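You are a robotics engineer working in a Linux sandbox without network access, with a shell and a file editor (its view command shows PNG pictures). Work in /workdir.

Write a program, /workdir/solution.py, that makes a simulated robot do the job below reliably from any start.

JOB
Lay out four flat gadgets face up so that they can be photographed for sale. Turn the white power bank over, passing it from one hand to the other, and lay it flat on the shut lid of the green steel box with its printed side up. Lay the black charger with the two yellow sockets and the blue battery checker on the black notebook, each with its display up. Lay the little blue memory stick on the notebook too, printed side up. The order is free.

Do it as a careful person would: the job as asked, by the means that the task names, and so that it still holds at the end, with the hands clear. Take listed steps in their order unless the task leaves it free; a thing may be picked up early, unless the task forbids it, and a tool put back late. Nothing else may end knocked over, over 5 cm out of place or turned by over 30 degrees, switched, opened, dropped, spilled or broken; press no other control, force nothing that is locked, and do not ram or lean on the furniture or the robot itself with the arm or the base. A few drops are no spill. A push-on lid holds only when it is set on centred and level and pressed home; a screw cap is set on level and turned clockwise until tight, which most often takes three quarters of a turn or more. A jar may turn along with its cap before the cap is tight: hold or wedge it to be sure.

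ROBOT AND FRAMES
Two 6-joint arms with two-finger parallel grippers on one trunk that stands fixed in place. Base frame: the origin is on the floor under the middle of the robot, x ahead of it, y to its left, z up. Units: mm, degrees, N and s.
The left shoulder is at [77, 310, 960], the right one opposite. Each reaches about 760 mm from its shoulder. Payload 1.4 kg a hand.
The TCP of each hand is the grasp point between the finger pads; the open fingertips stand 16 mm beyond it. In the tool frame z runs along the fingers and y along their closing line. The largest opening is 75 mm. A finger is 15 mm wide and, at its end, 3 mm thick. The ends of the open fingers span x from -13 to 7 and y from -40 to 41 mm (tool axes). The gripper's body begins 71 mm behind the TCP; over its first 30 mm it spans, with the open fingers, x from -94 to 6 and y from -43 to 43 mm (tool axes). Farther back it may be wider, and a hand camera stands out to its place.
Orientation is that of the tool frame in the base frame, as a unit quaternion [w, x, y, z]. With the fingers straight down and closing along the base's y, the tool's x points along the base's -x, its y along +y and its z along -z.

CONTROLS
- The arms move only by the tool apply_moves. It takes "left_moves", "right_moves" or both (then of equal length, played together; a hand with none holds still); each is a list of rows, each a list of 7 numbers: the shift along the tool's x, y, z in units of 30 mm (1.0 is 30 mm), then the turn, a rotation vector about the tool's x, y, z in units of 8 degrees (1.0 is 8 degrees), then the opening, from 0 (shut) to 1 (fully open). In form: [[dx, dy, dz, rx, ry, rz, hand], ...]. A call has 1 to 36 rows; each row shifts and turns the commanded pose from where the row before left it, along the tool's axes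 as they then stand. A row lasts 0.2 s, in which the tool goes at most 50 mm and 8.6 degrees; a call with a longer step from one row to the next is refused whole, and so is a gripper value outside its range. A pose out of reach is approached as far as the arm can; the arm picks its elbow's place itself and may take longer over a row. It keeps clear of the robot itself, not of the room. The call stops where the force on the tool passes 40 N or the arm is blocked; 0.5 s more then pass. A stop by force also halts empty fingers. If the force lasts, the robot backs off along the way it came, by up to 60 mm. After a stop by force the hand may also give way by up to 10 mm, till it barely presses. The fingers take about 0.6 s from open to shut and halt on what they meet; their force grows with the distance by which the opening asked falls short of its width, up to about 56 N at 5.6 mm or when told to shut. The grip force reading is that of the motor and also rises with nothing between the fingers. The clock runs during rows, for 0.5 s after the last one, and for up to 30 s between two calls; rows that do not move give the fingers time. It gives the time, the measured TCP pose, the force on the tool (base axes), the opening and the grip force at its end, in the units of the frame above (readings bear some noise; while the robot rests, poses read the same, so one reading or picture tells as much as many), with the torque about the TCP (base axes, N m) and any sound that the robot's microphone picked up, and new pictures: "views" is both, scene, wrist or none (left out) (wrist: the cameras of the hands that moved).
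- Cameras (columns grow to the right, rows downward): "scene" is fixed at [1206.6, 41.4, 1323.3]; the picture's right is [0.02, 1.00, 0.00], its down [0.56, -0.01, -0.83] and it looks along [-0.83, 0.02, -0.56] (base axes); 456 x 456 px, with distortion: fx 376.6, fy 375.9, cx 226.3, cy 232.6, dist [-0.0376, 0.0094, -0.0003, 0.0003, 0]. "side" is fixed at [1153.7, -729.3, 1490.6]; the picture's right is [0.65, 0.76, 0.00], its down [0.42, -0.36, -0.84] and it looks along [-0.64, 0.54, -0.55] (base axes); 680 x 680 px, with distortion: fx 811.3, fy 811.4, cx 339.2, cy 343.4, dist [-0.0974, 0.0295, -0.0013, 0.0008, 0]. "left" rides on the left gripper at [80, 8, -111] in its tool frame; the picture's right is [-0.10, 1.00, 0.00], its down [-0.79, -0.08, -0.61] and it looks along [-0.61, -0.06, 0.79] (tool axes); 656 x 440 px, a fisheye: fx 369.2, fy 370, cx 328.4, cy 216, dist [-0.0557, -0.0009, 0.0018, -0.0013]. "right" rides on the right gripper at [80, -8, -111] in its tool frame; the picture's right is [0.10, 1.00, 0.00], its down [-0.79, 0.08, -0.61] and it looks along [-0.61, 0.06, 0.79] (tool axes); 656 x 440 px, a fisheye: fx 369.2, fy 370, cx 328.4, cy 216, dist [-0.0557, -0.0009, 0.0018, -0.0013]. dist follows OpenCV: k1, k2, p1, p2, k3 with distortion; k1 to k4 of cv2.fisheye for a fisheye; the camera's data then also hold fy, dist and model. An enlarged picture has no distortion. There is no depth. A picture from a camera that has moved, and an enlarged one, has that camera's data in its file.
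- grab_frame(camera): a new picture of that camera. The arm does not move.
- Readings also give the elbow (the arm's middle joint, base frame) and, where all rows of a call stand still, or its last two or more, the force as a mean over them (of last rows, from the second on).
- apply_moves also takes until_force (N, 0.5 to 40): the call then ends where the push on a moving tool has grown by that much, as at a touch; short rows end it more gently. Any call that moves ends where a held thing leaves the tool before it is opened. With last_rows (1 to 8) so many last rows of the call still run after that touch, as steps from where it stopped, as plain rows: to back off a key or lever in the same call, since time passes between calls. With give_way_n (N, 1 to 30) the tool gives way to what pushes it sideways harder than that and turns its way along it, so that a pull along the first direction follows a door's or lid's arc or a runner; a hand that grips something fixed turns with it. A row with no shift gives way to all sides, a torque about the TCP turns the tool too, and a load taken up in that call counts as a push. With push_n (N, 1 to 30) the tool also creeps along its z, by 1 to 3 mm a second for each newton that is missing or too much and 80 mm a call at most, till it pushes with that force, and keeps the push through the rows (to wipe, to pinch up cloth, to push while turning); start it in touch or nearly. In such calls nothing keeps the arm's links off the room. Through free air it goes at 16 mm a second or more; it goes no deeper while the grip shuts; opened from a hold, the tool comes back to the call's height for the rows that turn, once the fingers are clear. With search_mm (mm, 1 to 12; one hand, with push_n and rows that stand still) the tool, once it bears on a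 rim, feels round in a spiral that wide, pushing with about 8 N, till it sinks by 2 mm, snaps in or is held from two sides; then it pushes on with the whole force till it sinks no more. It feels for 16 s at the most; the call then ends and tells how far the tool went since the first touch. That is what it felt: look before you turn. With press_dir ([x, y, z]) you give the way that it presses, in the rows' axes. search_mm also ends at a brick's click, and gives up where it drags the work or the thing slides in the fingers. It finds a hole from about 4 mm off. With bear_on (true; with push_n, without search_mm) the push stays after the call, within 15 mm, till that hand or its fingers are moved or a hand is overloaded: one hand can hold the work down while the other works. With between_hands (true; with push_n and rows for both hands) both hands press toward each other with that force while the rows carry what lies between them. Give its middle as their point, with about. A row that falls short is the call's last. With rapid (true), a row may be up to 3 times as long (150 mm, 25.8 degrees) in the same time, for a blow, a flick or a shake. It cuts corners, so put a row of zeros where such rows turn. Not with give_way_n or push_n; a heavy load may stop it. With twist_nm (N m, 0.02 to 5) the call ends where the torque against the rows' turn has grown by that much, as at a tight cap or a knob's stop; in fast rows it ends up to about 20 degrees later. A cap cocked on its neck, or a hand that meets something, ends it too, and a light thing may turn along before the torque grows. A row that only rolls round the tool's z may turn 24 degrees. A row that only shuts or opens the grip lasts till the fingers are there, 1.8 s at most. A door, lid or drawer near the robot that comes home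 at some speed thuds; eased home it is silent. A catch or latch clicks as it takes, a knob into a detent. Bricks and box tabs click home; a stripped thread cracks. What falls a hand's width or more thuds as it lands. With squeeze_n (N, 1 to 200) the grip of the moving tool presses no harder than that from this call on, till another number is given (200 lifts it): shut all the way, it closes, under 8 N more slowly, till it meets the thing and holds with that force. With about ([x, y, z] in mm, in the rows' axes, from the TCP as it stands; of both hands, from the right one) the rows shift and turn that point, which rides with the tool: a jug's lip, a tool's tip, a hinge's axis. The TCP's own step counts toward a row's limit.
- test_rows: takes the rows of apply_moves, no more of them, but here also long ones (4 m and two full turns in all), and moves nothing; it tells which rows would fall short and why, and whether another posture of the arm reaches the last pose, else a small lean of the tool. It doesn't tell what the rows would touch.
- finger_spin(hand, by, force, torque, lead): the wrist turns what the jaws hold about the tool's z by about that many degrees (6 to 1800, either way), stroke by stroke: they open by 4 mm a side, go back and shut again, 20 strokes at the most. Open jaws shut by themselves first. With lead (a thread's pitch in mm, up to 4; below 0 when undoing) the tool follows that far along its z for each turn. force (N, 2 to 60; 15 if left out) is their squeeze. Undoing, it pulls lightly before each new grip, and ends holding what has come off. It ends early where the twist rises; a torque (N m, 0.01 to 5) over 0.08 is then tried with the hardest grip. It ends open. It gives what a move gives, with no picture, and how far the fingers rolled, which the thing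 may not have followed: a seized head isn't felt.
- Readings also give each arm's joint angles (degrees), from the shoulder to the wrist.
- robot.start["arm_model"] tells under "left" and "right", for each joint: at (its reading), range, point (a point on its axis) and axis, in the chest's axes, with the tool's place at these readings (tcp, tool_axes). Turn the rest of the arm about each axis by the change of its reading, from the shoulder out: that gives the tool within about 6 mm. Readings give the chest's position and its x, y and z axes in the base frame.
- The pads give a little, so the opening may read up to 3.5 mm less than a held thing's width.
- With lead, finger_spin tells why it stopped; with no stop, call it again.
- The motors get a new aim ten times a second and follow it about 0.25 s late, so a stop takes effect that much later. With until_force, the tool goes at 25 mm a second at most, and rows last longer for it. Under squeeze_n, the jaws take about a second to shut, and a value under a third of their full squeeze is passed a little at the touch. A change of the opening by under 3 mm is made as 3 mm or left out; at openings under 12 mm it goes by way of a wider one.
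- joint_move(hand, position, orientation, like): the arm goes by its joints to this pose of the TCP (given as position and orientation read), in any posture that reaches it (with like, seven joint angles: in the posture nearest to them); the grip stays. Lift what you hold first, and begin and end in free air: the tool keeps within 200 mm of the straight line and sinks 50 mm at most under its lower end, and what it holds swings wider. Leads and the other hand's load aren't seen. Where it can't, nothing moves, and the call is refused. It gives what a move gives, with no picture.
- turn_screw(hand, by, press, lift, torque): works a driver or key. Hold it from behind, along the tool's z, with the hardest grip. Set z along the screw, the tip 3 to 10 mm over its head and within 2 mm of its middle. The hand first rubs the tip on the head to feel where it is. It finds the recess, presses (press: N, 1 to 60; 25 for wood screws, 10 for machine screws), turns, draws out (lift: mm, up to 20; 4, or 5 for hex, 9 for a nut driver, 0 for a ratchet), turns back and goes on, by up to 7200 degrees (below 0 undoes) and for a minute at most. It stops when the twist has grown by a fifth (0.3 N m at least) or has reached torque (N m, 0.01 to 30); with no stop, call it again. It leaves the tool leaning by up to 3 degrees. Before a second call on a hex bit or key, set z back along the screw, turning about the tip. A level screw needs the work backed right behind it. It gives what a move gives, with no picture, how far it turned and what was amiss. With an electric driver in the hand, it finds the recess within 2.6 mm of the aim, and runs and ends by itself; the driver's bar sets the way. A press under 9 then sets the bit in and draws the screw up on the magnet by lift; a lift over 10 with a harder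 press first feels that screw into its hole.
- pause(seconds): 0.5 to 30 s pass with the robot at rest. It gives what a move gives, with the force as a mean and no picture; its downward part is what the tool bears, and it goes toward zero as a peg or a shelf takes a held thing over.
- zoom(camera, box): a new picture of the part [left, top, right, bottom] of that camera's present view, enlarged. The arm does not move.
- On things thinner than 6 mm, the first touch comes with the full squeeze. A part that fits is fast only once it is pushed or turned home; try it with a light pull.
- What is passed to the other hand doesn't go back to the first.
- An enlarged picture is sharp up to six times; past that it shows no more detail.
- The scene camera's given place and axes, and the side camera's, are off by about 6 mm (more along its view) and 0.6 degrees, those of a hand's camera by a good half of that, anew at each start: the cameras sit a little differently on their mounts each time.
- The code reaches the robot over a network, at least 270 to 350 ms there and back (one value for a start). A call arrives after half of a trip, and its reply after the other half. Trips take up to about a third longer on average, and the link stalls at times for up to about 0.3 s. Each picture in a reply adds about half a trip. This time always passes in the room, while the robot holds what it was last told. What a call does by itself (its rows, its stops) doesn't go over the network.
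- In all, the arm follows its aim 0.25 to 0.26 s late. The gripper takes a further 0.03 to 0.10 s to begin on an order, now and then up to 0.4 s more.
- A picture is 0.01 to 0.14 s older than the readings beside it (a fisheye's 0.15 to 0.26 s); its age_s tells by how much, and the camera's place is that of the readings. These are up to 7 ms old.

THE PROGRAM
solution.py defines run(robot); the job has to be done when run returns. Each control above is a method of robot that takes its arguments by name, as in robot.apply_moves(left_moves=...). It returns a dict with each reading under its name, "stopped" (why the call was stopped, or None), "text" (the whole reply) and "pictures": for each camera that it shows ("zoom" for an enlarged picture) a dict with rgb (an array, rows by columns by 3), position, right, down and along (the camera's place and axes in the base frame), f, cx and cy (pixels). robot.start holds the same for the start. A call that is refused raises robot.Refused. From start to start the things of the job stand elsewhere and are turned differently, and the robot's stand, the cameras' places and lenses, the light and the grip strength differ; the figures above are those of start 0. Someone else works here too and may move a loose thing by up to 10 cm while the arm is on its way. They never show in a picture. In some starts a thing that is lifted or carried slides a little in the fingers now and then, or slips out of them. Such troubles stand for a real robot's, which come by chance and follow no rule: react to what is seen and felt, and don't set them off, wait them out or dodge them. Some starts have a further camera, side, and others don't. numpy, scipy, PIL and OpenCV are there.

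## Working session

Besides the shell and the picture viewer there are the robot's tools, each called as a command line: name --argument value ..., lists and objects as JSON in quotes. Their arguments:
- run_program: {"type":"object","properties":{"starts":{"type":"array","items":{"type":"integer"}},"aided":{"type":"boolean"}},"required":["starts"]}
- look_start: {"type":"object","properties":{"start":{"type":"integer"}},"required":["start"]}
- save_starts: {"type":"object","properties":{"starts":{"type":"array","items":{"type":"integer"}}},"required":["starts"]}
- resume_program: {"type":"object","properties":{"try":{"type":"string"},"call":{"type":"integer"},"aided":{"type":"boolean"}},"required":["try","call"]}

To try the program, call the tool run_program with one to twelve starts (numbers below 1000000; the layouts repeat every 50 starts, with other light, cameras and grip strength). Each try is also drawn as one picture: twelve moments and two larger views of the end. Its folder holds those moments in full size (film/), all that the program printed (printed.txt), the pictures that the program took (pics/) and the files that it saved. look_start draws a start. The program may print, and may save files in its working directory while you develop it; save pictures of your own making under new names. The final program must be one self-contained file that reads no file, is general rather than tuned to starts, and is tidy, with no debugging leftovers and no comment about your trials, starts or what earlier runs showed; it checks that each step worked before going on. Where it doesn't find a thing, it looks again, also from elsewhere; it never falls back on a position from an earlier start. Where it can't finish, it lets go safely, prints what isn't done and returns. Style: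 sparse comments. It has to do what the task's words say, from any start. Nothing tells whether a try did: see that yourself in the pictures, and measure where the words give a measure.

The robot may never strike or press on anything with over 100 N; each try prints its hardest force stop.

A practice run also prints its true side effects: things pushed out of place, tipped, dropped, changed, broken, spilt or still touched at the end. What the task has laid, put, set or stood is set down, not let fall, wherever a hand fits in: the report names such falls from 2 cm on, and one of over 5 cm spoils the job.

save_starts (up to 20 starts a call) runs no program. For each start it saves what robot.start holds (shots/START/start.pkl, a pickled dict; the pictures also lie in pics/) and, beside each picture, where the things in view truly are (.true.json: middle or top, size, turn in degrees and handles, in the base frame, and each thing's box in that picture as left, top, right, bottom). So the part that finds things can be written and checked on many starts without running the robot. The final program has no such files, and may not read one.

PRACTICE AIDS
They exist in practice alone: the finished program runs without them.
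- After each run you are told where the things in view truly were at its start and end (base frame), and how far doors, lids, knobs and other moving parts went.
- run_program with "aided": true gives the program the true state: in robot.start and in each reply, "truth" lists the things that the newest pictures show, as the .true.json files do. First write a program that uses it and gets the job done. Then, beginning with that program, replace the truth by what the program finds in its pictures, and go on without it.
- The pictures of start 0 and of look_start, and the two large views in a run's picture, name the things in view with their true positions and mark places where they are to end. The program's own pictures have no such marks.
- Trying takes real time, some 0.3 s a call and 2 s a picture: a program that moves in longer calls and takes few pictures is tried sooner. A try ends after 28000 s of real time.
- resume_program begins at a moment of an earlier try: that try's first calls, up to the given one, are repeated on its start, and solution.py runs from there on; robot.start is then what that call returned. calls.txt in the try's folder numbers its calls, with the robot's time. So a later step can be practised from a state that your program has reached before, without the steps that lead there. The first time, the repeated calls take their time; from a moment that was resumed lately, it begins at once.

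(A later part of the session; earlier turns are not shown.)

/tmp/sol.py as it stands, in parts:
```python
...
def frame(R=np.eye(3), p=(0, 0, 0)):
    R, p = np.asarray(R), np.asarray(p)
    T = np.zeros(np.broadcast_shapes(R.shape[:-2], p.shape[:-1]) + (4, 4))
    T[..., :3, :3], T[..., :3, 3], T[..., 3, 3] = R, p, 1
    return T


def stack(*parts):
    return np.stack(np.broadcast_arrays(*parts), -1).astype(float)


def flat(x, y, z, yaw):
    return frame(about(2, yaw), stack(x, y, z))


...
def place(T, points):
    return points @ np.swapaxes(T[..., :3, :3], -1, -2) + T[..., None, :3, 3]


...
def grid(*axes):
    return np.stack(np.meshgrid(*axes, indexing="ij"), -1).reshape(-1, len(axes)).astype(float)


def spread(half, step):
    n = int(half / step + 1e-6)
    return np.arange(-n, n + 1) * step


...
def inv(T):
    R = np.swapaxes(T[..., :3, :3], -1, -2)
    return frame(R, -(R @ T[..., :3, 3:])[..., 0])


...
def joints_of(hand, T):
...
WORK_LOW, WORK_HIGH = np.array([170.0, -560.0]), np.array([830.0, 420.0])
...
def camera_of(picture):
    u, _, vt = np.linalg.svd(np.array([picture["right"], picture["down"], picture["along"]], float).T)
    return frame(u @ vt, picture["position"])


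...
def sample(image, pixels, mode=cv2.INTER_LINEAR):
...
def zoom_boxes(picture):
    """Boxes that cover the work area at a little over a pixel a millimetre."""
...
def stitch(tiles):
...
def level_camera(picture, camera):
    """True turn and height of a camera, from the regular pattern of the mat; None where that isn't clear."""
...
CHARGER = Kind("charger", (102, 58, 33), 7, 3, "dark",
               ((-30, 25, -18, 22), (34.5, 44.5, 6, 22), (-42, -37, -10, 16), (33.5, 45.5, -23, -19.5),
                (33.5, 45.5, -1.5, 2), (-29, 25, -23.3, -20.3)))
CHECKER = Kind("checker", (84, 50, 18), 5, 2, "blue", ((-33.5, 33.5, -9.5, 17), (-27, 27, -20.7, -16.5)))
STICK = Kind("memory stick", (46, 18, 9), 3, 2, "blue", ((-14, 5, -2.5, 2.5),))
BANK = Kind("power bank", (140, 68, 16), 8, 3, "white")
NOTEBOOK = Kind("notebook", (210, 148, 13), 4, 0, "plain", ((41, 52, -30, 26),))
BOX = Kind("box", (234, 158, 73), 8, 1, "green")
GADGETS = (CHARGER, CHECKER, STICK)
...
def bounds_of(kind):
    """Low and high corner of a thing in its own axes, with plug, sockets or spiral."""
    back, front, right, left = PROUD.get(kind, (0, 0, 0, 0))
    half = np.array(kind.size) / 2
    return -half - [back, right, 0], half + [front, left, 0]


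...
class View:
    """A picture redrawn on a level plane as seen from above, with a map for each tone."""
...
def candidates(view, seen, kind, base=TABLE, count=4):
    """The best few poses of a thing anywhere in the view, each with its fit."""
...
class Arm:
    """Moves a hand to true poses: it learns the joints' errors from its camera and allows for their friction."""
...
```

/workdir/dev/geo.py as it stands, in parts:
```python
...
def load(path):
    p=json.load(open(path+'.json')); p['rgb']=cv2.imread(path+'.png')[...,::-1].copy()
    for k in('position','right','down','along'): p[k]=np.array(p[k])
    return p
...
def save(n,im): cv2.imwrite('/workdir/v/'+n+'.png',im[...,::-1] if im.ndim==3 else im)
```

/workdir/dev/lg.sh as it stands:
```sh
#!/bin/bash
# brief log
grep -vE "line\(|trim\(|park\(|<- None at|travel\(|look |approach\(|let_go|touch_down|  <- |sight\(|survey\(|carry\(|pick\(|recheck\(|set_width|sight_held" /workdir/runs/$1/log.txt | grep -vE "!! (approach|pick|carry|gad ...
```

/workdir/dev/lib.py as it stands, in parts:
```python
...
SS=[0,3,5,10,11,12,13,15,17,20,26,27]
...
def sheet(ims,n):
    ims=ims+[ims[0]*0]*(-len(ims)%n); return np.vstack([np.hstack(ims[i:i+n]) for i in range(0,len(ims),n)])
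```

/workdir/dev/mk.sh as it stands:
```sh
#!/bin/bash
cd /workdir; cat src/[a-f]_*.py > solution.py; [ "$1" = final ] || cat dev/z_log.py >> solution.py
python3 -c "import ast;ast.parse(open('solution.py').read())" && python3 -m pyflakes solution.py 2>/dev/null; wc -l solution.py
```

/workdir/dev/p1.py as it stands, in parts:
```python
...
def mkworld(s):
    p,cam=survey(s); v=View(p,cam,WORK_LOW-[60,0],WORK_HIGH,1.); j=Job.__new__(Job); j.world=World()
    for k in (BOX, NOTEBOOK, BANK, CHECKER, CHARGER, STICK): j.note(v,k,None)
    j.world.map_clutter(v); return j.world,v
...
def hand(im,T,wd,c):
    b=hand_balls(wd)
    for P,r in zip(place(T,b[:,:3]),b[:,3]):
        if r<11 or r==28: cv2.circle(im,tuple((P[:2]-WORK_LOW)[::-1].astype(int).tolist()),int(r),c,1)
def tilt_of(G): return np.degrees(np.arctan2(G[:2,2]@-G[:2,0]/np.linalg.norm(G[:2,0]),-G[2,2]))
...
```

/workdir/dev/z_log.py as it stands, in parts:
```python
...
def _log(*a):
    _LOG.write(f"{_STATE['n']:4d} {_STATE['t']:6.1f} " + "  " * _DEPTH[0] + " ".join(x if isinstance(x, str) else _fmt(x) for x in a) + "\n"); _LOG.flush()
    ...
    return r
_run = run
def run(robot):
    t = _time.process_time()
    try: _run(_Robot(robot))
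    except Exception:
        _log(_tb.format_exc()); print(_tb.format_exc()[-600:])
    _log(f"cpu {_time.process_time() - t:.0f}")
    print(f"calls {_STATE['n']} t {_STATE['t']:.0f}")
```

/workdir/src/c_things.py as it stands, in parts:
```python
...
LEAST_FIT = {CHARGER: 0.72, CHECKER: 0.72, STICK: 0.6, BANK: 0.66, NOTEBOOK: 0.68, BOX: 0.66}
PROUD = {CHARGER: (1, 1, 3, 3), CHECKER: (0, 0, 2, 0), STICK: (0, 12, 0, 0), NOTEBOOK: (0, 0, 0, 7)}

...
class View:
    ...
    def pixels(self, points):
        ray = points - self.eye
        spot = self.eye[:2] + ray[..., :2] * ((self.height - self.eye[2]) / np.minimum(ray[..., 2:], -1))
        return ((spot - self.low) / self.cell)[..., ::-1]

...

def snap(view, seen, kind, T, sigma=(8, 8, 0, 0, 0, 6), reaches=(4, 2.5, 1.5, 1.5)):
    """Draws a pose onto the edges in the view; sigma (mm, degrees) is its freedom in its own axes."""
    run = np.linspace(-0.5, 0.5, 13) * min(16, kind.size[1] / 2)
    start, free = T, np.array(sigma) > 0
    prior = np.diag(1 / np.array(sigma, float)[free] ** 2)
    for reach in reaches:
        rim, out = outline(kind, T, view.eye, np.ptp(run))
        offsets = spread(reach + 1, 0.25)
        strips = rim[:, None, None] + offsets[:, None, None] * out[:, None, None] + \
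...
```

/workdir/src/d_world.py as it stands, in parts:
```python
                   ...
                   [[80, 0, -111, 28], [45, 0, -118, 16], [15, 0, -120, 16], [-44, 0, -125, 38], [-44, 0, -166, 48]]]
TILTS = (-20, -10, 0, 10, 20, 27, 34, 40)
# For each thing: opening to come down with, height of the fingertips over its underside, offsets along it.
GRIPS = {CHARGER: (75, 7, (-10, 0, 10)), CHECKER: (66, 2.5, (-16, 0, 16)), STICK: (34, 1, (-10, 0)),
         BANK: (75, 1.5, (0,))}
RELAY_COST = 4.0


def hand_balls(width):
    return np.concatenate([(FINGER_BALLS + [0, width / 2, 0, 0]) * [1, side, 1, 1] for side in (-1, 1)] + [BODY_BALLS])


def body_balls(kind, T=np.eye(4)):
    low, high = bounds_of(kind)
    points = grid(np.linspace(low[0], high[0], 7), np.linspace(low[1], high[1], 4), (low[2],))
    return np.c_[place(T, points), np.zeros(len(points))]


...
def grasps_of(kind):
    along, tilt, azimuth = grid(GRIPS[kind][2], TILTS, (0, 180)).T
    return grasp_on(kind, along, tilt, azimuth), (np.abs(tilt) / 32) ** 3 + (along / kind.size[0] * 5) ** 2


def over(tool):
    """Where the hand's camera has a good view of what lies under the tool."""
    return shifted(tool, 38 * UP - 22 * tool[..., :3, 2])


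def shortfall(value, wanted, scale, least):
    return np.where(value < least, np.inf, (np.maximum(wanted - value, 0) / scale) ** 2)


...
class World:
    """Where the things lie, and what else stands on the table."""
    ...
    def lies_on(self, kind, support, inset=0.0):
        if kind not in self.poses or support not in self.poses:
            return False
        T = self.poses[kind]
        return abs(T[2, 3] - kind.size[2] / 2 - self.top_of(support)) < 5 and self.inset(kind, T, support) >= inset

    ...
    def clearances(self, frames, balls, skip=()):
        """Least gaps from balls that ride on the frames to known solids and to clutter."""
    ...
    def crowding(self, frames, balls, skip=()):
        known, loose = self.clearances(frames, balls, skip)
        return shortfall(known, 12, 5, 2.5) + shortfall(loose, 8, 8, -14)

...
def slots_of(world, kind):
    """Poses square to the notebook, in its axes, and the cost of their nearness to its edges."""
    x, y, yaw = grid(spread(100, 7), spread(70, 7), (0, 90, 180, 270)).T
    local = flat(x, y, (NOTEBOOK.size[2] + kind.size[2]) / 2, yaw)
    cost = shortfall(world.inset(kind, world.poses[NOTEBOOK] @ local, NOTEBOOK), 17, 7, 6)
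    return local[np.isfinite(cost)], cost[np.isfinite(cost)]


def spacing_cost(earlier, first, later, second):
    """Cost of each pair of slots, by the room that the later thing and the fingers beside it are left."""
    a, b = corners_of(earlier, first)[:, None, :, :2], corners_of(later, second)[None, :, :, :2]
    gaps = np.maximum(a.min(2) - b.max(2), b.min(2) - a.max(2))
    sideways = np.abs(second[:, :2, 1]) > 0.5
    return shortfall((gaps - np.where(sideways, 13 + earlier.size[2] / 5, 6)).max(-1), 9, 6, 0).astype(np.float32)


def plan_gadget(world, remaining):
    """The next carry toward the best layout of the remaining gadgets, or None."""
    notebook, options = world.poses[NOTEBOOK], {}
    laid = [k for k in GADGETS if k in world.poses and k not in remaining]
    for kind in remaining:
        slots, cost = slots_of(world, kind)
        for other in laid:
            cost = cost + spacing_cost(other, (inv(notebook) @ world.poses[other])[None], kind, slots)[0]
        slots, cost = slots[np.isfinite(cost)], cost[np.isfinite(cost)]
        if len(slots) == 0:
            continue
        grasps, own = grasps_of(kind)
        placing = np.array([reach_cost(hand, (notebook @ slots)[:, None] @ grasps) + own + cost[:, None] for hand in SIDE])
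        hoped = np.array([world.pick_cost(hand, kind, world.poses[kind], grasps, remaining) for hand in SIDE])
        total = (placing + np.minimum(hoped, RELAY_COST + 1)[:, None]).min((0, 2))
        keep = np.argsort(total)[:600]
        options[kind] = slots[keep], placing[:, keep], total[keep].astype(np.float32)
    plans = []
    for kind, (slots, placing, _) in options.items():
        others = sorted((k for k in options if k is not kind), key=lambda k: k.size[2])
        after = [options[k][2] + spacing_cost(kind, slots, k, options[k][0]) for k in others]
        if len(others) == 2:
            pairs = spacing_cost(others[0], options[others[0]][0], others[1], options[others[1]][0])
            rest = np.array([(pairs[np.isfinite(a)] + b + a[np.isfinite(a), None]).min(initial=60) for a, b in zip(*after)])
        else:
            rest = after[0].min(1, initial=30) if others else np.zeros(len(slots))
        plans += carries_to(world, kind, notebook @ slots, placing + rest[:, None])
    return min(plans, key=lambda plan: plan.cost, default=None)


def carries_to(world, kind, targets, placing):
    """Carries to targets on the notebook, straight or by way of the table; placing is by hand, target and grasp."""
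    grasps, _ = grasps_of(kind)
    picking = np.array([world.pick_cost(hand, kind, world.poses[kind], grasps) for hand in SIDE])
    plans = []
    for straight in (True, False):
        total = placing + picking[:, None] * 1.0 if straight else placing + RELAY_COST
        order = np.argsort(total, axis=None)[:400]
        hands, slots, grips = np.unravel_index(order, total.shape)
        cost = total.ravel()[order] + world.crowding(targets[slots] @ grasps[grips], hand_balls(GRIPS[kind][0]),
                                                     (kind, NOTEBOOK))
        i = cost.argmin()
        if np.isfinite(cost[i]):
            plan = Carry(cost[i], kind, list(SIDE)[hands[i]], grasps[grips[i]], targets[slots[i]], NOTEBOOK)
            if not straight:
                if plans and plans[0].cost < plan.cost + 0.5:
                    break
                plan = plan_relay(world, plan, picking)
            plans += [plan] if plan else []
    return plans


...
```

View /workdir/v/a.png

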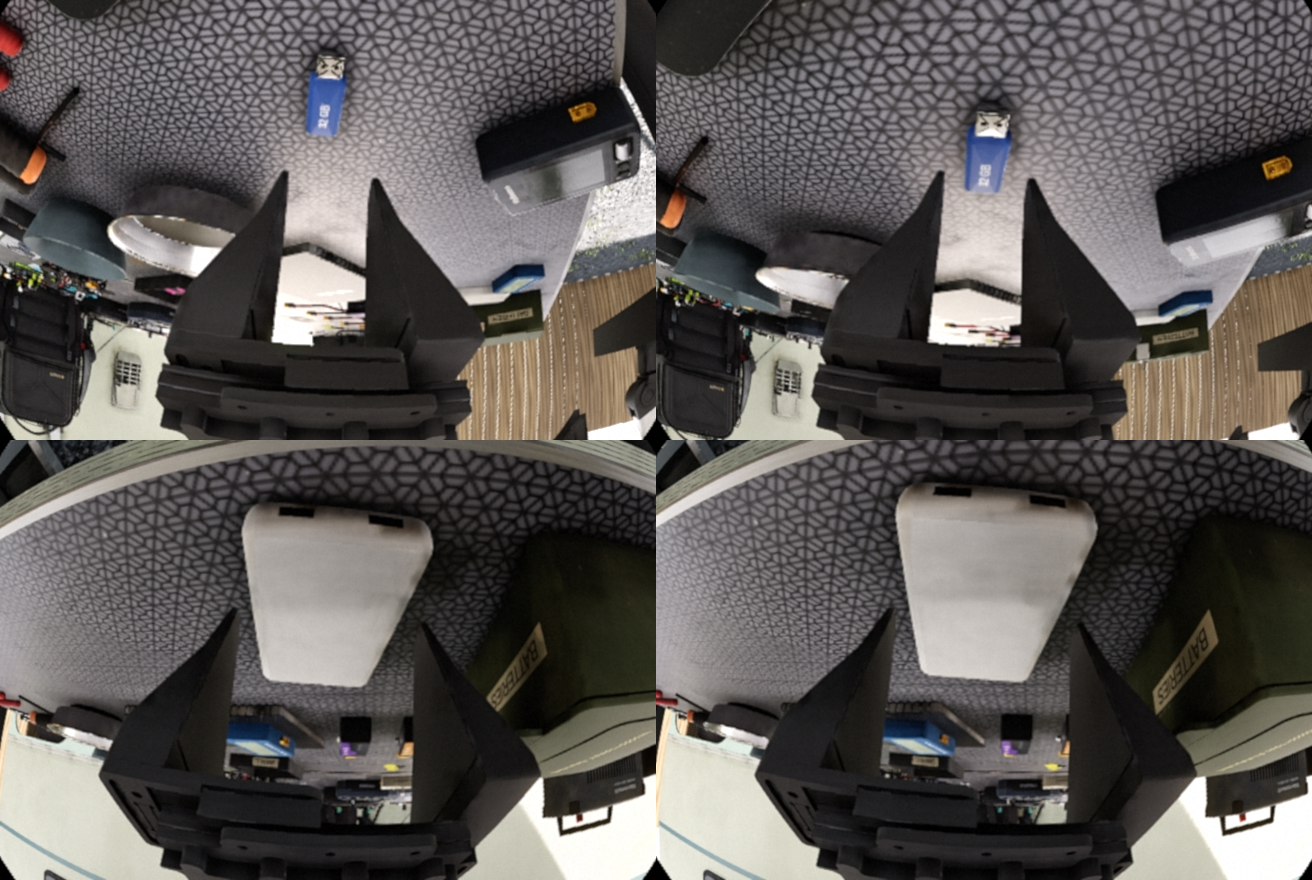

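```bash
cd /workdir; dev/lg.sh 010_start15 | grep -v "settle notebook"; sed -n '/pass_over/,$p' runs/010_start15/log.txt | cut -c1-170 | head -50; dev/lg.sh 010_start12 | grep -v "settle notebook"
```

```text
  10    5.8 gadget_step((charger, checker, memory stick))
  10    5.8   plan_gadget((charger, checker, memory stick)) -> Carry(memory stick,right,cost 4.2,to [526.9 -2.9 737.5 y2.0],grasp <-6.8 0.0 13.2 az-0.0 t-20.0 r0.0>,notebook) 
  12   19.3           settle memory stick [347.0 -194.1 724.5 y8.2] -> ([359.0 -200.3 724.5 y6.8], 0.87)
  14   22.4           settle memory stick [347.0 -194.1 724.5 y6.8] -> ([347.5 -196.5 724.5 y6.8], 0.91)
  16   24.6           settle memory stick [347.0 -194.1 724.5 y6.8] -> ([346.8 -194.0 724.5 y4.2], 0.94)
  18   26.9           settle memory stick [347.0 -194.1 724.5 y4.2] -> ([346.8 -192.3 724.5 y5.5], 0.89)
  21   33.2     lay(right, [526.9 -2.9 737.5 y2.0], notebook)
  37   51.5   settle memory stick [526.9 -2.9 737.5 y2.0] -> ([524.2 -1.4 737.5 y0.3], 0.82)
  37   51.5 gadget_step((charger, checker))
  37   51.5   plan_gadget((charger, checker)) -> Carry(checker,right,cost 3.9,to [522.1 -66.1 742.0 y-88.0],grasp <13.0 0.0 9.5 az-0.0 t-0.0 r0.0>,notebook) 
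  39   62.8           settle checker [290.2 104.2 729.0 y180.0] -> ([295.5 106.8 729.0 y179.6], 1.12)
  41   65.7           settle checker [290.3 104.2 729.0 y179.6] -> ([291.7 103.2 729.0 y179.6], 1.13)
  46   75.6     lay(right, [522.1 -66.1 742.0 y-88.0], notebook)
  63  100.9   settle memory stick [524.2 -1.4 737.5 y0.3] -> ([524.2 -1.5 737.5 y0.4], 0.83)
  63  100.9 gadget_step((charger))
  63  100.9   plan_gadget((charger)) -> Carry(charger,right,cost 1.6,to [613.2 -69.9 749.5 y2.0],grasp <-13.9 0.0 7.0 az-0.0 t-27.0 r0.0>,notebook) 
  65  109.7           settle charger [239.5 -207.6 736.5 y87.6] -> ([240.8 -206.6 736.5 y88.0], 0.93)
  67  112.7           settle charger [239.5 -207.6 736.5 y88.0] -> ([239.3 -207.5 736.5 y87.6], 0.70)
  70  120.3     lay(right, [613.2 -69.9 749.5 y2.0], notebook)
  87  143.9   settle memory stick [524.2 -1.5 737.5 y0.4] -> ([524.2 -1.4 737.5 y0.5], 0.83)
  87  143.9 bank_step()
  87  143.9   plan_slide(power bank, (right)) -> (right, <374.3 156.3 752.6 az-60.0 t10.0 r0.0>, [  0. -40.   0.]) 
  87  143.9   slide(power bank, right, <374.3 156.3 752.6 az-60.0 t10.0 r0.0>, [  0. -40.   0.])
  89  151.7         settle power bank [373.0 158.5 728.0 y173.0] -> ([369.4 157.3 728.0 y173.2], 0.98)
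  91  155.1         settle power bank [373.0 158.5 728.0 y173.2] -> ([375.4 161.3 728.0 y173.1], 0.92)
  94  159.2         settle power bank [373.0 158.5 728.0 y173.1] -> ([373.1 158.5 728.0 y173.1], 0.90)
 106  175.5   settle power bank [373.3 117.9 728.0 y173.1] -> ([369.5 129.7 728.0 y169.6], 0.59)
 106  175.5   settle memory stick [524.2 -1.4 737.5 y0.5] -> ([524.3 -1.5 737.5 y0.6], 0.83)
 106  175.5 bank_step()
 108  183.7         settle power bank [369.8 136.3 728.0 y-1.3] -> ([369.5 136.0 728.0 y-1.4], 0.89)
 111  188.0         settle power bank [369.8 136.3 728.0 y-1.4] -> ([371.8 135.7 728.0 y-1.3], 0.80)
 113  190.2         settle power bank [369.8 136.3 728.0 y-1.3] -> ([370.0 136.2 728.0 y-1.4], 0.85)
 118  200.0   pass_over(power bank)
 118  200.0     plan_pass(power bank, <-27.8 0.0 10.1 az-0.0 t-34.0 r0.0>, ([ 13.3  -0.  -10.1] [ 39.    0.  175.7])) -> ([440. -60. 830.] [ 93.   34.2 -15.1]) 
 121  209.3       snap [11.9 -2.6 -3.1] [ 2.8 -1.1  1.2] 0.77
 123  212.3       snap [ 1.3 -0.8 -2.2] [ 0.1  0.2 -0.3] 0.78
 126  216.7       snap [-0.6  0.1 -1.2] [-0.1  0.8  0.2] 0.74
 131  231.3   lay(left, [368.7 305.6 802.0 y-0.1], box)
 133  236.6       settle box [368.7 300.6 756.5 y-0.1] -> ([369.5 300.6 756.5 y0.1], 0.86)
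 147  250.9   settle power bank [368.7 305.6 802.0 y-0.1] -> ([358.5 296.3 802.0 y-10.1], -0.30)
 147  250.9   settle memory stick [524.3 -1.5 737.5 y0.6] -> ([524.2 -1.4 737.5 y0.7], 0.83)
 147  250.9 cpu 21
 118  200.0   pass_over(power bank)
 118  200.0     plan_pass(power bank, <-27.8 0.0 10.1 az-0.0 t-34.0 r0.0>, ([ 13.3  -0.  -10.1] [ 39.    0.  175.7])) -> ([440. -60. 830.] [ 93.   34.2 -15.1]) 
 118  200.0     travel(right, ([418.4 -76.1 842.4] [ -55.2 -119.5 -112. ]))
 119  204.9       <- None at ([415.4 -74.1 840.6] [ -57.3 -119.8 -111.3]) w67.3 F[-2.  -0.2  2.9]
 119  204.9     trim(right, ([418.4 -76.1 842.4] [ -55.2 -119.5 -112. ]), (5, 5, 5, 2, 2, 2), 2) -> True [-2.1  3.2 -1.2 -0.3  1.4 -0.6]
 119  204.9     travel(left, ([412.2  28.1 847.4] [ -69.1  127.4 -101.2]), 75.00)
 120  209.3       <- None at ([410.9  29.8 846. ] [ -69.5  127.8 -100.9]) w75.0 F[-2.5  1.   3.1]
 120  209.3     sight_held(left, power bank, ([437.2 -58.6 827.7] [ 92.6  33.6 -16.7]), 6)
 121  209.3       snap [11.9 -2.6 -3.1] [ 2.8 -1.1  1.2] 0.77
 121  209.3       <- ([448.9 -59.4 823.3] [ 95.2  35.3 -17.7]) 
 122  212.3     line(left, ([452.   -1.9 826.9] [-70.3 130.3 -97.3]), 12) -> None at ([451.4  -2.6 828.2] [-70.4 129.7 -97.6]) w75.0 F[-0.9  1.5  0.6]
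 122  212.3     trim(left, ([452.   -1.9 826.9] [-70.3 130.3 -97.3])) -> True [-1.4  0.7  0.3 -0.4  0.1  0.1]
 122  212.3     sight_held(left, power bank, ([448.9 -59.4 823.3] [ 95.2  35.3 -17.7]), 3)
 123  212.3       snap [ 1.3 -0.8 -2.2] [ 0.1  0.2 -0.3] 0.78
 123  212.3       <- ([450.7 -61.3 822.9] [ 95.3  34.9 -17.7]) 
 124  215.2     line(left, ([457.1 -25.2 822.3] [-69.7 130.4 -97.4]), 8) -> None at ([457.2 -24.1 824. ] [-69.9 130.1 -97.7]) w75.0 F[-3.6  1.6  2.8]
 125  216.7       line(left, ([457.1 -25.2 822.3] [-69.7 130.4 -97.4])) -> None at ([456.4 -24.8 822.8] [-69.5 130.3 -97.4]) w75.0 F[-2.4  1.4  2.4]
 125  216.7     trim(left, ([457.1 -25.2 822.3] [-69.7 130.4 -97.4])) -> True [-0.4  0.   0.8 -0.1  0.  -0.2]
 125  216.7     sight_held(left, power bank, ([450.7 -61.3 822.9] [ 95.3  34.9 -17.7]), 2)
 126  216.7       snap [-0.6  0.1 -1.2] [-0.1  0.8  0.2] 0.74
 126  216.7       <- ([450.3 -62.6 822.8] [ 95.   34.6 -18.5]) 
 127  220.2     line(left, ([460.  -50.  817.6] [-69.6 130.8 -98.3]), 5) -> None at ([459.2 -51.2 816.1] [-69.9 130.8 -98.1]) w75.0 F[-4.5  3.2  4.6]
 128  222.3     set_width(left, 0) -> None at ([459.7 -51.2 815.9] [-70.1 130.7 -98.1]) w67.6 F[-2.2  2.5  2.4]
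 129  223.7     set_width(right, 75.00) -> None at ([415.  -74.4 841.7] [ -56.4 -120.  -111.6]) w75.0 F[-1.   0.1 -0.6]
 130  226.8     line(right, ([ 405.9 -145.6  842. ] [ -56.4 -120.  -111.6]), 9) -> None at ([ 403.8 -144.8  839.2] [ -57.  -119.9 -111.4]) w75.0 F[-0.3  2.5 -2.6]
 130  226.8     travel(right, <225.0 -300.0 975.0 az-0.0 t-8.0 r0.0>)
 131  231.3       <- None at <223.1 -299.3 974.5 az-0.1 t-7.4 r0.2> w75.0 F[-4.4 -2.9 -3.4]
 131  231.3   lay(left, [368.7 305.6 802.0 y-0.1], box)
 131  231.3     travel(left, <382.4 305.6 838.7 az-0.1 t-25.0 r-0.0>)
 132  236.6       <- None at <377.6 305.5 835.6 az-0.0 t-24.0 r0.1> w67.6 F[ 0.1 -0.7  0.5]
 132  236.6     recheck(left, box)
 133  236.6       settle box [368.7 300.6 756.5 y-0.1] -> ([369.5 300.6 756.5 y0.1], 0.86)
 133  236.6       <- [-0.0 0.0 0.0 y0.0] 
 134  236.6     look left dlevel [0.9 0.3 0.3 0.1]
 135  239.8     line(left, <382.4 305.6 819.7 az-0.1 t-25.0 r-0.0>, 8) -> None at <377.9 306.8 816.1 az-0.1 t-23.9 r0.3> w67.6 F[-0.7  0.5 -0.4]
 136  241.2       line(left, <382.4 305.6 819.7 az-0.1 t-25.0 r-0.0>) -> None at <379.7 304.7 816.6 az-0.3 t-24.3 r-0.2> w67.6 F[-2.6 -1.  -4.3]
 137  242.7       line(left, <382.4 305.6 819.7 az-0.1 t-25.0 r-0.0>) -> None at <384.2 305.3 819.5 az-0.1 t-25.3 r-0.1> w67.6 F[ 3.   0.3 -3.8]
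 137  242.7     trim(left, <382.4 305.6 819.7 az-0.1 t-25.0 r-0.0>) -> True [ 1.5  0.3 -1.  -0.1  0.3 -0. ]
 137  242.7     touch_down(left, <382.4 305.6 810.7 az-0.1 t-25.0 r-0.0>, 4)
 138  244.7       line(left, <382.4 305.6 806.7 az-0.1 t-25.0 r-0.0>, 4, None) -> None at <383.1 305.6 812.1 az0.0 t-25.5 r0.1> w67.6 F[-3.2  0.1  5.2]
 138  244.7       <- <382.4 305.6 806.7 az-0.1 t-25.0 r-0.0> at <383.1 305.6 812.1 az0.0 t-25.5 r0.1> w67.6 F[-3.2  0.1  5.2]
 138  244.7     let_go(left, <382.4 305.6 806.7 az-0.1 t-25.0 r-0.0>)
 139  246.2       set_width(left, 75) -> None at <384.7 305.4 811.8 az-0.1 t-25.8 r0.2> w75.0 F[-1.8  0.1  3.1]
 140  248.4       line(left, <382.4 305.6 851.7 az-0.1 t-25.0 r-0.0>, 9, <382.4 305.6 806.7 az-0.1 t-25.0 r-0.0>) -> None at <379.2 305.9 850.0 az0.2 t-24.9 r-0.0> w75.0 
 140  248.4 survey()
 140  248.4   park()
 140  248.4     travel(left, <225.0 300.0 975.0 az-0.0 t-8.0 r0.0>, 75.00)
 141  250.9       <- None at <222.6 300.5 974.3 az0.2 t-8.0 r0.1> w75.0 F[-1.5  0.1 -4.4]
 147  250.9   settle power bank [368.7 305.6 802.0 y-0.1] -> ([358.5 296.3 802.0 y-10.1], -0.30)
 147  250.9   settle memory stick [524.3 -1.5 737.5 y0.6] -> ([524.2 -1.4 737.5 y0.7], 0.83)
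  10    5.7 gadget_step((charger, checker, memory stick))
  10    5.7   plan_gadget((charger, checker, memory stick)) -> Carry(charger,right,cost 5.3,to [466.7 -140.0 749.5 y-70.5],grasp <2.7 -0.0 7.1 az180.0 t10.0 r0.0>,notebook) 
  12   19.8           settle charger [266.5 -269.7 736.5 y143.0] -> ([270.9 -267.2 736.5 y142.6], 1.18)
  14   22.9           settle charger [266.5 -269.7 736.5 y142.6] -> ([266.2 -268.9 736.5 y142.6], 1.18)
  17   30.4     lay(right, [466.7 -140.0 749.5 y-70.5], notebook)
  31   49.9 gadget_step((checker, memory stick))
  31   49.9   plan_gadget((checker, memory stick)) -> Carry(memory stick,right,cost 5.3,to [557.9 -144.6 737.5 y-160.6],grasp <4.9 -0.0 13.1 az180.0 t-10.0 r0.0>,notebook) 
  33   56.4           settle memory stick [396.1 -257.2 724.5 y-178.7] -> ([396.8 -256.1 724.5 y-177.6], 0.90)
  35   59.2           settle memory stick [396.1 -257.2 724.5 y-177.6] -> ([395.8 -257.3 724.5 y-178.5], 0.89)
  38   65.8     lay(right, [557.9 -144.6 737.5 y-160.6], notebook)
  53   84.0 gadget_step((checker))
  53   84.0   plan_gadget((checker)) -> None 
  53   84.0   plan_slide(checker, (left, right)) -> (left, <309.4 9.7 754.0 az-105.0 t-0.0 r0.0>, [  0. -20.   0.]) 
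  53   84.0   slide(checker, left, <309.4 9.7 754.0 az-105.0 t-0.0 r0.0>, [  0. -20.   0.])
  55   93.0         settle checker [309.4 9.7 729.0 y158.6] -> ([295.3 -1.4 729.0 y158.6], 1.11)
  57   96.1         settle checker [309.4 9.7 729.0 y158.6] -> ([308.5 9.0 729.0 y158.6], 1.13)
  69  109.5 gadget_step((checker))
  69  109.5   plan_gadget((checker)) -> Carry(checker,right,cost 1.0,to [550.2 -80.5 742.0 y19.4],grasp <-20.3 0.0 10.1 az-0.0 t-10.0 r0.0>,notebook) 
  71  120.3           settle checker [310.1 -3.5 729.0 y158.2] -> ([309.9 -1.3 729.0 y158.2], 1.14)
  73  123.2           settle checker [310.1 -3.5 729.0 y158.2] -> ([309.6 -3.3 729.0 y158.2], 1.15)
  76  129.9     lay(right, [550.2 -80.5 742.0 y19.4], notebook)
  91  151.9 bank_step()
  91  151.9   plan_slide(power bank, (right)) -> (right, <392.0 57.1 752.0 az-60.0 t-0.0 r0.0>, [  0. -40.   0.]) 
  91  151.9   slide(power bank, right, <392.0 57.1 752.0 az-60.0 t-0.0 r0.0>, [  0. -40.   0.])
  93  159.5         settle power bank [392.0 57.1 728.0 y162.4] -> ([391.1 58.1 728.0 y162.4], 0.98)
  95  162.6         settle power bank [392.0 57.1 728.0 y162.4] -> ([391.9 57.5 728.0 y162.4], 0.84)
 107  178.5 bank_step()
 109  185.8         settle power bank [390.7 27.9 728.0 y167.8] -> ([391.1 27.4 728.0 y167.7], 0.97)
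 112  190.6         settle power bank [390.7 27.9 728.0 y167.7] -> ([391.5 26.8 728.0 y167.7], 0.94)
 114  193.4         settle power bank [390.7 27.9 728.0 y167.7] -> ([390.7 27.6 728.0 y167.6], 0.93)
 118  201.7   pass_over(power bank)
 118  201.7     plan_pass(power bank, <-24.8 0.0 10.8 az-0.0 t-10.0 r0.0>, ([ 13.3  -0.  -10.1] [ 39.    0.  175.7])) -> ([440.  20. 910.] [ 89.4  11.8 -11.8]) 
 121  210.9       snap [ 2.5 -0.8  2.6] [-0.4  0.2 -0.3] 0.69
 123  213.8       snap [ 0.5 -0.4 -1.2] [-0.5 -0.1 -0.4] 0.62
 125  216.6       snap [ 0.3  0.3 -0. ] [ 0.1 -0.3  0.5] 0.58
 130  231.1   lay(left, [373.6 209.9 802.0 y-0.5], box)
 132  235.6       settle box [373.5 204.9 756.5 y-0.5] -> ([373.6 204.1 756.5 y0.0], 0.91)
 146  250.7   settle power bank [373.6 209.9 802.0 y-0.5] -> ([363.3 200.7 802.0 y-10.5], -0.30)
 146  250.7 cpu 24
```

```bash
cd /workdir; cat dev/p1.py; python3 - <<'EOF'
p='dev/z_log.py'; s=open(p).read()
s=s.replace('_run = run\n','''_REC = []
_send = Arm.send
def _s(s, rows):
    _send(s, rows)
    st = [f.name for f in _tb.extract_stack() if f.name not in ("g", "_s", "<module>")]
    _REC.append(dict(n=_STATE["n"], hand=s.hand, cmd=joints_of(s.hand, s.command), q=s.joints, drag=s.drag.copy(), load=s.load and (s.load[0].name, s.load[1]), w=s.width, stack=st[-6:], rows=len(rows)))
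Arm.send = _s
_run = run
''')
s=s.replace('''    _log(f"cpu''','''    _pk.dump(_REC, open("rec.pkl", "wb"))
    _log(f"cpu''')
open(p,'w').write(s)
EOF
```

```text
from lib import *
def mkworld(s):
    p,cam=survey(s); v=View(p,cam,WORK_LOW-[60,0],WORK_HIGH,1.); j=Job.__new__(Job); j.world=World()
    for k in (BOX, NOTEBOOK, BANK, CHECKER, CHARGER, STICK): j.note(v,k,None)
    j.world.map_clutter(v); return j.world,v
def topmap(w):
    im=np.zeros(w.clutter[0][1].shape+(3,),np.uint8)
    for i,(t,n) in enumerate(w.clutter): im[n>500]=(50+60*i,)*3
    im=cv2.resize(im,None,fx=3,fy=3,interpolation=cv2.INTER_NEAREST); im[int(w.edge-WORK_LOW[0])]=(0,255,0)
    for k,T in w.poses.items(): poly(im,k,T,(255,255,255))
    return im
def poly(im,k,T,c): cv2.polylines(im,[cv2.convexHull((corners_of(k,T)[:,:2]-WORK_LOW)[:,::-1].astype(np.int32))],True,c,2)
def hand(im,T,wd,c):
    b=hand_balls(wd)
    for P,r in zip(place(T,b[:,:3]),b[:,3]):
        if r<11 or r==28: cv2.circle(im,tuple((P[:2]-WORK_LOW)[::-1].astype(int).tolist()),int(r),c,1)
def tilt_of(G): return np.degrees(np.arctan2(G[:2,2]@-G[:2,0]/np.linalg.norm(G[:2,0]),-G[2,2]))
if __name__=='__main__':
  ims=[]
  for s in SS:
    t0=time.time(); w,v=mkworld(s); im=topmap(w); out='%d %.1fs n=%d edge %d'%(s,time.time()-t0,len(w.poses),w.edge); t0=time.time()
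    for it in range(8):
        rem=[k for k in GADGETS if not w.lies_on(k,NOTEBOOK)]
        if not rem: break
        pl=plan_gadget(w,rem)
        if pl is None:
            k=rem[0]; g,own=grasps_of(k); sl=plan_slide(w,k,list(SIDE),lambda P:np.min([w.pick_cost(h,k,P[:,None],g)+own for h in SIDE],(0,2)))
            if sl is None: out+=' | STUCK'; break
            out+=' | slide %s %s %s'%(k.name[:3],sl[0][0],sl[2][:2]); w.poses[k]=shifted(w.poses[k],sl[2]); continue
        out+=' | %s %s t%.0f c%.1f%s'%(pl.kind.name[:3],pl.hand[0],tilt_of(pl.grasp),pl.cost,'' if pl.support else ' RELAY')
        hand(im,w.poses[pl.kind]@pl.grasp,GRIPS[pl.kind][0],(255,255,0)); w.poses[pl.kind]=pl.target; poly(im,pl.kind,pl.target,(0,255,255) if pl.support else (255,0,255))
    along,tilt,az=grid((-21,),(10,20,27,34),(0,180)).T; g,own=grasp_on(BANK,along,tilt,az),((tilt-22)/15)**2
    c=(w.pick_cost('right',BANK,w.poses[BANK],g)+own).min(); sl=plan_slide(w,BANK,['right'],lambda P:3*(w.pick_cost('right',BANK,P[:,None],g)+own).min(1))
    if sl: out+=' | bank %.1f %s t%.0f'%(c,sl[2][:2],tilt_of(sl[1])); w.poses[BANK]=shifted(w.poses[BANK],sl[2]); poly(im,BANK,w.poses[BANK],(255,0,0)); hand(im,sl[1],34,(255,100,100))
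    else: out+=' | bank %.1f NOSLIDE'%c
    m=plan_pass(w,BANK,grasp_on(BANK,-21,20),TURNED@grasp_on(BANK,20,25))
    print(out,m[:3,3],Rotation.from_matrix(m[:3,:3]).as_euler('ZYX',degrees=True).round(),'%.1fs'%(time.time()-t0)); ims.append(cv2.resize(im[:620],None,fx=.5,fy=.5,interpolation=cv2.INTER_AREA))
  save('a',sheet(ims,3))
```

```bash
cd /workdir; python3 - <<'EOF'
p='src/d_world.py'; s=open(p).read()
def rep(a,b):
    global s
    assert s.count(a)==1,(s.count(a),a); s=s.replace(a,b)
rep("TILTS = (-20, -10, 0, 10, 20, 27, 34, 40)","TILTS = (-20, -10, 0, 10, 20, 27, 34, 40, 45)")
rep("""GRIPS = {CHARGER: (75, 7, (-10, 0, 10)), CHECKER: (66, 2.5, (-16, 0, 16)), STICK: (34, 1, (-10, 0)),
         BANK: (75, 1.5, (0,))}
RELAY_COST = 4.0
""","""GRIPS = {CHARGER: (75, 7, (-33, -15, 0, 15, 33)), CHECKER: (66, 2.5, (-26, -13, 0, 13, 26)),
         STICK: (34, 1, (-14, 0, 14)), BANK: (75, 1.5, (-21, 0, 21))}
RELAY_COST, NO_ROOM = 4.0, 100.0
""")
rep("(np.abs(tilt) / 32) ** 3 + (along / kind.size[0] * 5) ** 2","(np.abs(tilt) / 32) ** 3 + (along / 22) ** 2")
rep('''def over(tool):''','''def release_width(kind):
    return min(75, np.ptp(bounds_of(kind), axis=0)[1] + 8)


def over(tool):''')
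rep("grid(spread(100, 7), spread(70, 7), (0, 90, 180, 270))","grid(spread(96, 6), spread(66, 6), (0, 90, 180, 270))")
rep("17, 7, 6)","17, 7, 5)")
rep('''def spacing_cost(earlier, first, later, second):''','''def spacing_cost(earlier, first, later, second, least=0):''')
rep("""    return shortfall((gaps - np.where(sideways, 13 + earlier.size[2] / 5, 6)).max(-1), 9, 6, 0).astype(np.float32)""",
"""    finger = 10 + (earlier.size[2] - GRIPS[later][1]) / 4.5
    return shortfall((gaps - np.where(sideways, finger, 7)).max(-1), 10, 6, least).astype(np.float32)""")
rep("[None], kind, slots)[0]","[None], kind, slots, -4)[0]")
rep("min(initial=60)","min(initial=NO_ROOM)"); rep("min(1, initial=30)","min(1, initial=NO_ROOM)")
rep("""        cost = total.ravel()[order] + world.crowding(targets[slots] @ grasps[grips], hand_balls(GRIPS[kind][0]),
                                                     (kind, NOTEBOOK))""","""        skip = (kind, NOTEBOOK)
        cost = total.ravel()[order] + shortfall(world.clearances(targets[slots], body_balls(kind), skip)[0], 0, 1, 2) \\
            + world.crowding(targets[slots] @ grasps[grips], hand_balls(release_width(kind)), skip)""")
open(p,'w').write(s)
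EOF
cat > dev/p2.py <<'EOF'
from lib import *
from p1 import tilt_of
rng=np.random.default_rng(0)
def sim(x,y,yaw,verbose=False):
    w=World(); w.edge=320
    w.poses={BOX:flat(470,301,756.5,0),NOTEBOOK:flat(x,y,726.5,yaw),BANK:flat(479,142,728,-3),CHARGER:flat(400,-230,736.5,rng.uniform(-180,180)),CHECKER:flat(400,-20,729,rng.uniform(-180,180)),STICK:flat(480,-330,724.5,rng.uniform(-180,180))}
    out=''
    for it in range(8):
        rem=[k for k in GADGETS if not w.lies_on(k,NOTEBOOK)]
        if not rem: return 'ok  '+out
        pl=plan_gadget(w,rem)
        if pl is None: return 'FAIL'+out
        out+=' | %s %s t%.0f c%.1f%s'%(pl.kind.name[:3],pl.hand[0],tilt_of(pl.grasp),pl.cost,'' if pl.support else ' R')
        w.poses[pl.kind]=pl.target@flat(*rng.normal(0,1.5,2),0,rng.normal(0,.8))
    return 'LOOP'+out
for x,y in ((660,-10),(682,-28),(700,-10),(715,-20),(715,-100)):
    for yaw in (0,-18,18,90,75):
        t=time.time(); print(x,y,yaw,sim(x,y,yaw),'%.0fs'%(time.time()-t),flush=True)
EOF
cd dev; python3 p2.py
```

```text
660 -10 0 ok   | che l t34 c11.4 | mem r t40 c8.5 | cha r t45 c5.9 1s
660 -10 -18 ok   | mem r t27 c9.7 | che r t45 c8.6 | cha l t45 c5.2 1s
660 -10 18 ok   | mem r t27 c8.6 | che l t40 c7.7 | cha r t45 c5.1 1s
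660 -10 90 ok   | che l t34 c5.9 | mem r t27 c4.3 | cha r t40 c2.5 1s
660 -10 75 ok   | mem r t27 c7.1 | che l t40 c5.6 | cha r t45 c3.5 1s
682 -28 0 ok   | mem r t34 c13.2 | cha l t40 c13.3 | che r t45 c9.7 1s
682 -28 -18 ok   | che l t34 c13.5 | mem r t34 c9.5 | cha r t45 c7.9 1s
682 -28 18 ok   | mem r t27 c12.4 | che l t40 c11.5 | cha r t45 c5.4 1s
682 -28 90 ok   | che l t45 c8.1 | cha r t45 c5.2 | mem r t34 c2.7 1s
682 -28 75 ok   | che l t40 c11.0 | mem r t34 c6.6 | cha r t45 c5.5 1s
700 -10 0 FAIL | mem r t34 c101.6 | che l t40 c102.7 1s
700 -10 -18 ok   | che l t40 c22.0 | mem r t0 c22.4 R | mem r t40 c17.6 | cha r t0 c15.2 R | cha l t45 c10.4 3s
700 -10 18 ok   | che r t40 c20.0 | mem r t0 c15.9 R | mem l t40 c11.0 | cha r t45 c8.3 2s
700 -10 90 ok   | che l t45 c10.5 | cha r t45 c8.6 | mem r t45 c6.3 1s
700 -10 75 ok   | che l t40 c14.6 | mem r t40 c9.0 | cha l t45 c6.6 1s
715 -20 0 FAIL | mem r t34 c101.6 | che l t45 c103.6 1s
715 -20 -18 FAIL | che l t45 c103.2 | mem r t45 c103.4 1s
715 -20 18 ok   | che r t40 c23.0 | mem r t0 c19.1 R | mem l t45 c14.1 | cha r t45 c9.7 2s
715 -20 90 ok   | che l t45 c14.3 | cha r t45 c10.5 | mem r t40 c3.4 2s
715 -20 75 ok   | cha r t45 c20.3 | che l t45 c14.5 | mem r t0 c10.2 R | mem l t45 c5.0 2s
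715 -100 0 ok   | che r t45 c13.8 | mem r t27 c5.9 | cha r t40 c4.8 1s
715 -100 -18 ok   | mem r t27 c23.8 | che r t45 c25.8 | cha r t45 c11.6 2s
715 -100 18 ok   | mem r t34 c14.4 | cha r t40 c13.3 | che r t45 c11.9 1s
715 -100 90 ok   | mem r t34 c10.2 | cha r t45 c10.1 | che r t45 c7.2 1s
715 -100 75 ok   | che r t45 c23.4 | mem r t0 c18.3 R | mem r t45 c13.5 | cha r t45 c7.5 2s
```

```bash
cd /workdir/dev; cat > q1.py <<'EOF'
from lib import *
import re
def lastzoom(run):
    fs=sorted(glob.glob(f'/workdir/runs/{run}/pics/*_zoom.png')); t=[load(f[:-4]) for f in fs]
    n=len(zoom_boxes(load(f'/workdir/runs/{run}/pics/000_scene')))
    p=stitch(t[-n:]); return p,level_camera(p,camera_of(t[0]))
ims=[]
for run in ['009_start0','010_start3','010_start5','010_start11','010_start12','010_start15']:
    p,cam=lastzoom(run); v=View(p,cam,WORK_LOW-[60,0],WORK_HIGH,1.)
    T,f=candidates(v,v.seen,BANK,793)[0]; T=T if T[0,0]>0 else T@flat(0,0,0,180)
    w=View(p,inv(T)@cam,(-80,-44),(80,44),0.25,8); ims.append(w.rgb)
    g=w.gray[:,112:240].mean(1); from scipy.ndimage import median_filter
    d=median_filter(g,60)-g; i=d[120:-120].argmax()+120; print(run,f,'x',-80+i/4,d[i])
save('a',sheet(ims,6)[::1,::1])
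EOF
python3 q1.py
```

```text
009_start0 0.9947963953018188 x -38.75 0.15505552
010_start3 0.9009414911270142 x -38.75 0.15734434
010_start5 0.9903808236122131 x -38.75 0.20909452
010_start11 1.00046706199646 x -38.5 0.18972969
010_start12 0.9975002408027649 x -38.75 0.19560719
010_start15 0.99988853931427 x -38.5 0.14461946
```

View /workdir/v/a.png

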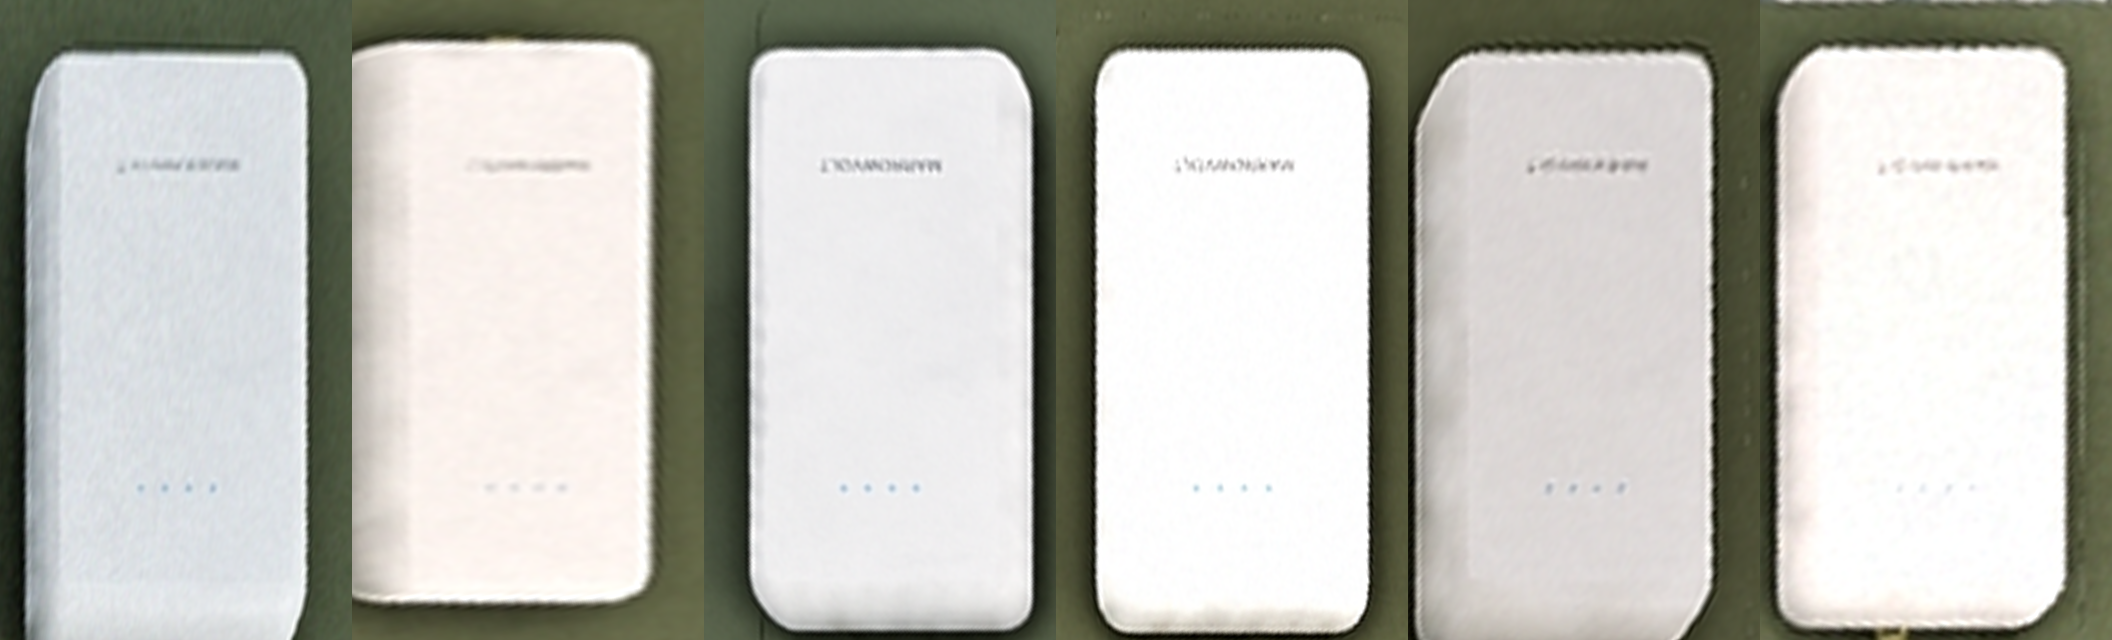

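```bash
cd /workdir; python3 - <<'EOF'
p='src/c_things.py'; s=open(p).read()
def rep(a,b):
    global s
    assert s.count(a)==1,(s.count(a),a); s=s.replace(a,b)
rep('''def snap(view''','''def print_strength(view, kind, T):
    """How strongly a line of print stands out from the top face, toward either end."""
    (x0, x1, y0, y1), (dx, dy), sign = PRINTS[kind]
    x, y = grid(np.linspace(x0, x1, 13), np.linspace(y0, y1, 13)).T
    poses = T @ flat(0, 0, 0, np.array([0, 180]))[:, None] @ frame(p=spread(1.5, 0.125)[:, None] * [dx, dy, 0])
    line, *flanks = (sign * sample(view.gray, view.pixels(place(poses, stack(x + k * dx, y + k * dy, kind.size[2] / 2))))
                     .mean(-1) for k in (0, -1, 1))
    return float((line - np.maximum(*flanks)).max())


def snap(view''')
rep('''PROUD = {''','''# The line of print: its box, the step to the bare face beside it, and whether it is lighter (1) or darker (-1).
PRINTS = {BANK: ((-39.7, -37.7, -15, 15), (4.5, 0), -1), STICK: ((-13, 4, -1.5, 1.5), (0, 4.5), 1)}
PROUD = {''')
open(p,'w').write(s)
EOF
cd dev; cat > q2.py <<'EOF'
from lib import *
from p1 import mkworld
from q1 import lastzoom
for s in SS:
    w,v=mkworld(s); print(s,'bank %.3f stick %.3f'%(print_strength(v,BANK,w.poses[BANK]),print_strength(v,STICK,w.poses[STICK])))
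for run in ['009_start0','010_start3','010_start5','010_start11','010_start12','010_start15']:
    p,cam=lastzoom(run); v=View(p,cam,WORK_LOW-[60,0],WORK_HIGH,1.)
    T,f=candidates(v,v.seen,BANK,793)[0]; S,g=candidates(v,v.seen,STICK,733)[0]; print(run,'bank %.3f stick %.3f'%(print_strength(v,BANK,T),print_strength(v,STICK,S)),S[:2,3],g)
EOF
sed -i 's/^ims=\[\]/if __name__!="__main__": RUNS=[]\nelse: RUNS=[1]\nims=[]/; s/^for run in \[\(.*\)\]:/for run in [\1]*len(RUNS):/; s/^save(/if RUNS: save(/' q1.py; python3 q2.py
```

```text
0 bank 0.001 stick 0.483
3 bank 0.001 stick 0.454
5 bank -0.001 stick 0.441
10 bank -0.000 stick 0.468
11 bank 0.002 stick 0.426
12 bank 0.003 stick 0.463
13 bank 0.001 stick 0.324
15 bank 0.000 stick 0.421
17 bank 0.004 stick 0.403
20 bank 0.003 stick 0.432
26 bank 0.003 stick 0.539
27 bank 0.001 stick 0.362
009_start0 bank 0.123 stick -0.033 [533.85 -47.97] 0.7154942154884338
010_start3 bank 0.105 stick 0.566 [480.77  32.72] 0.7413256168365479
010_start5 bank 0.183 stick 0.409 [ 438.72 -161.4 ] 0.7811074256896973
010_start11 bank 0.176 stick 0.368 [586.1  -14.85] 0.978659987449646
010_start12 bank 0.155 stick 0.371 [ 560.44 -144.66] 0.9771214723587036
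010_start15 bank 0.112 stick 0.323 [524.14  -1.37] 0.8256708979606628
```

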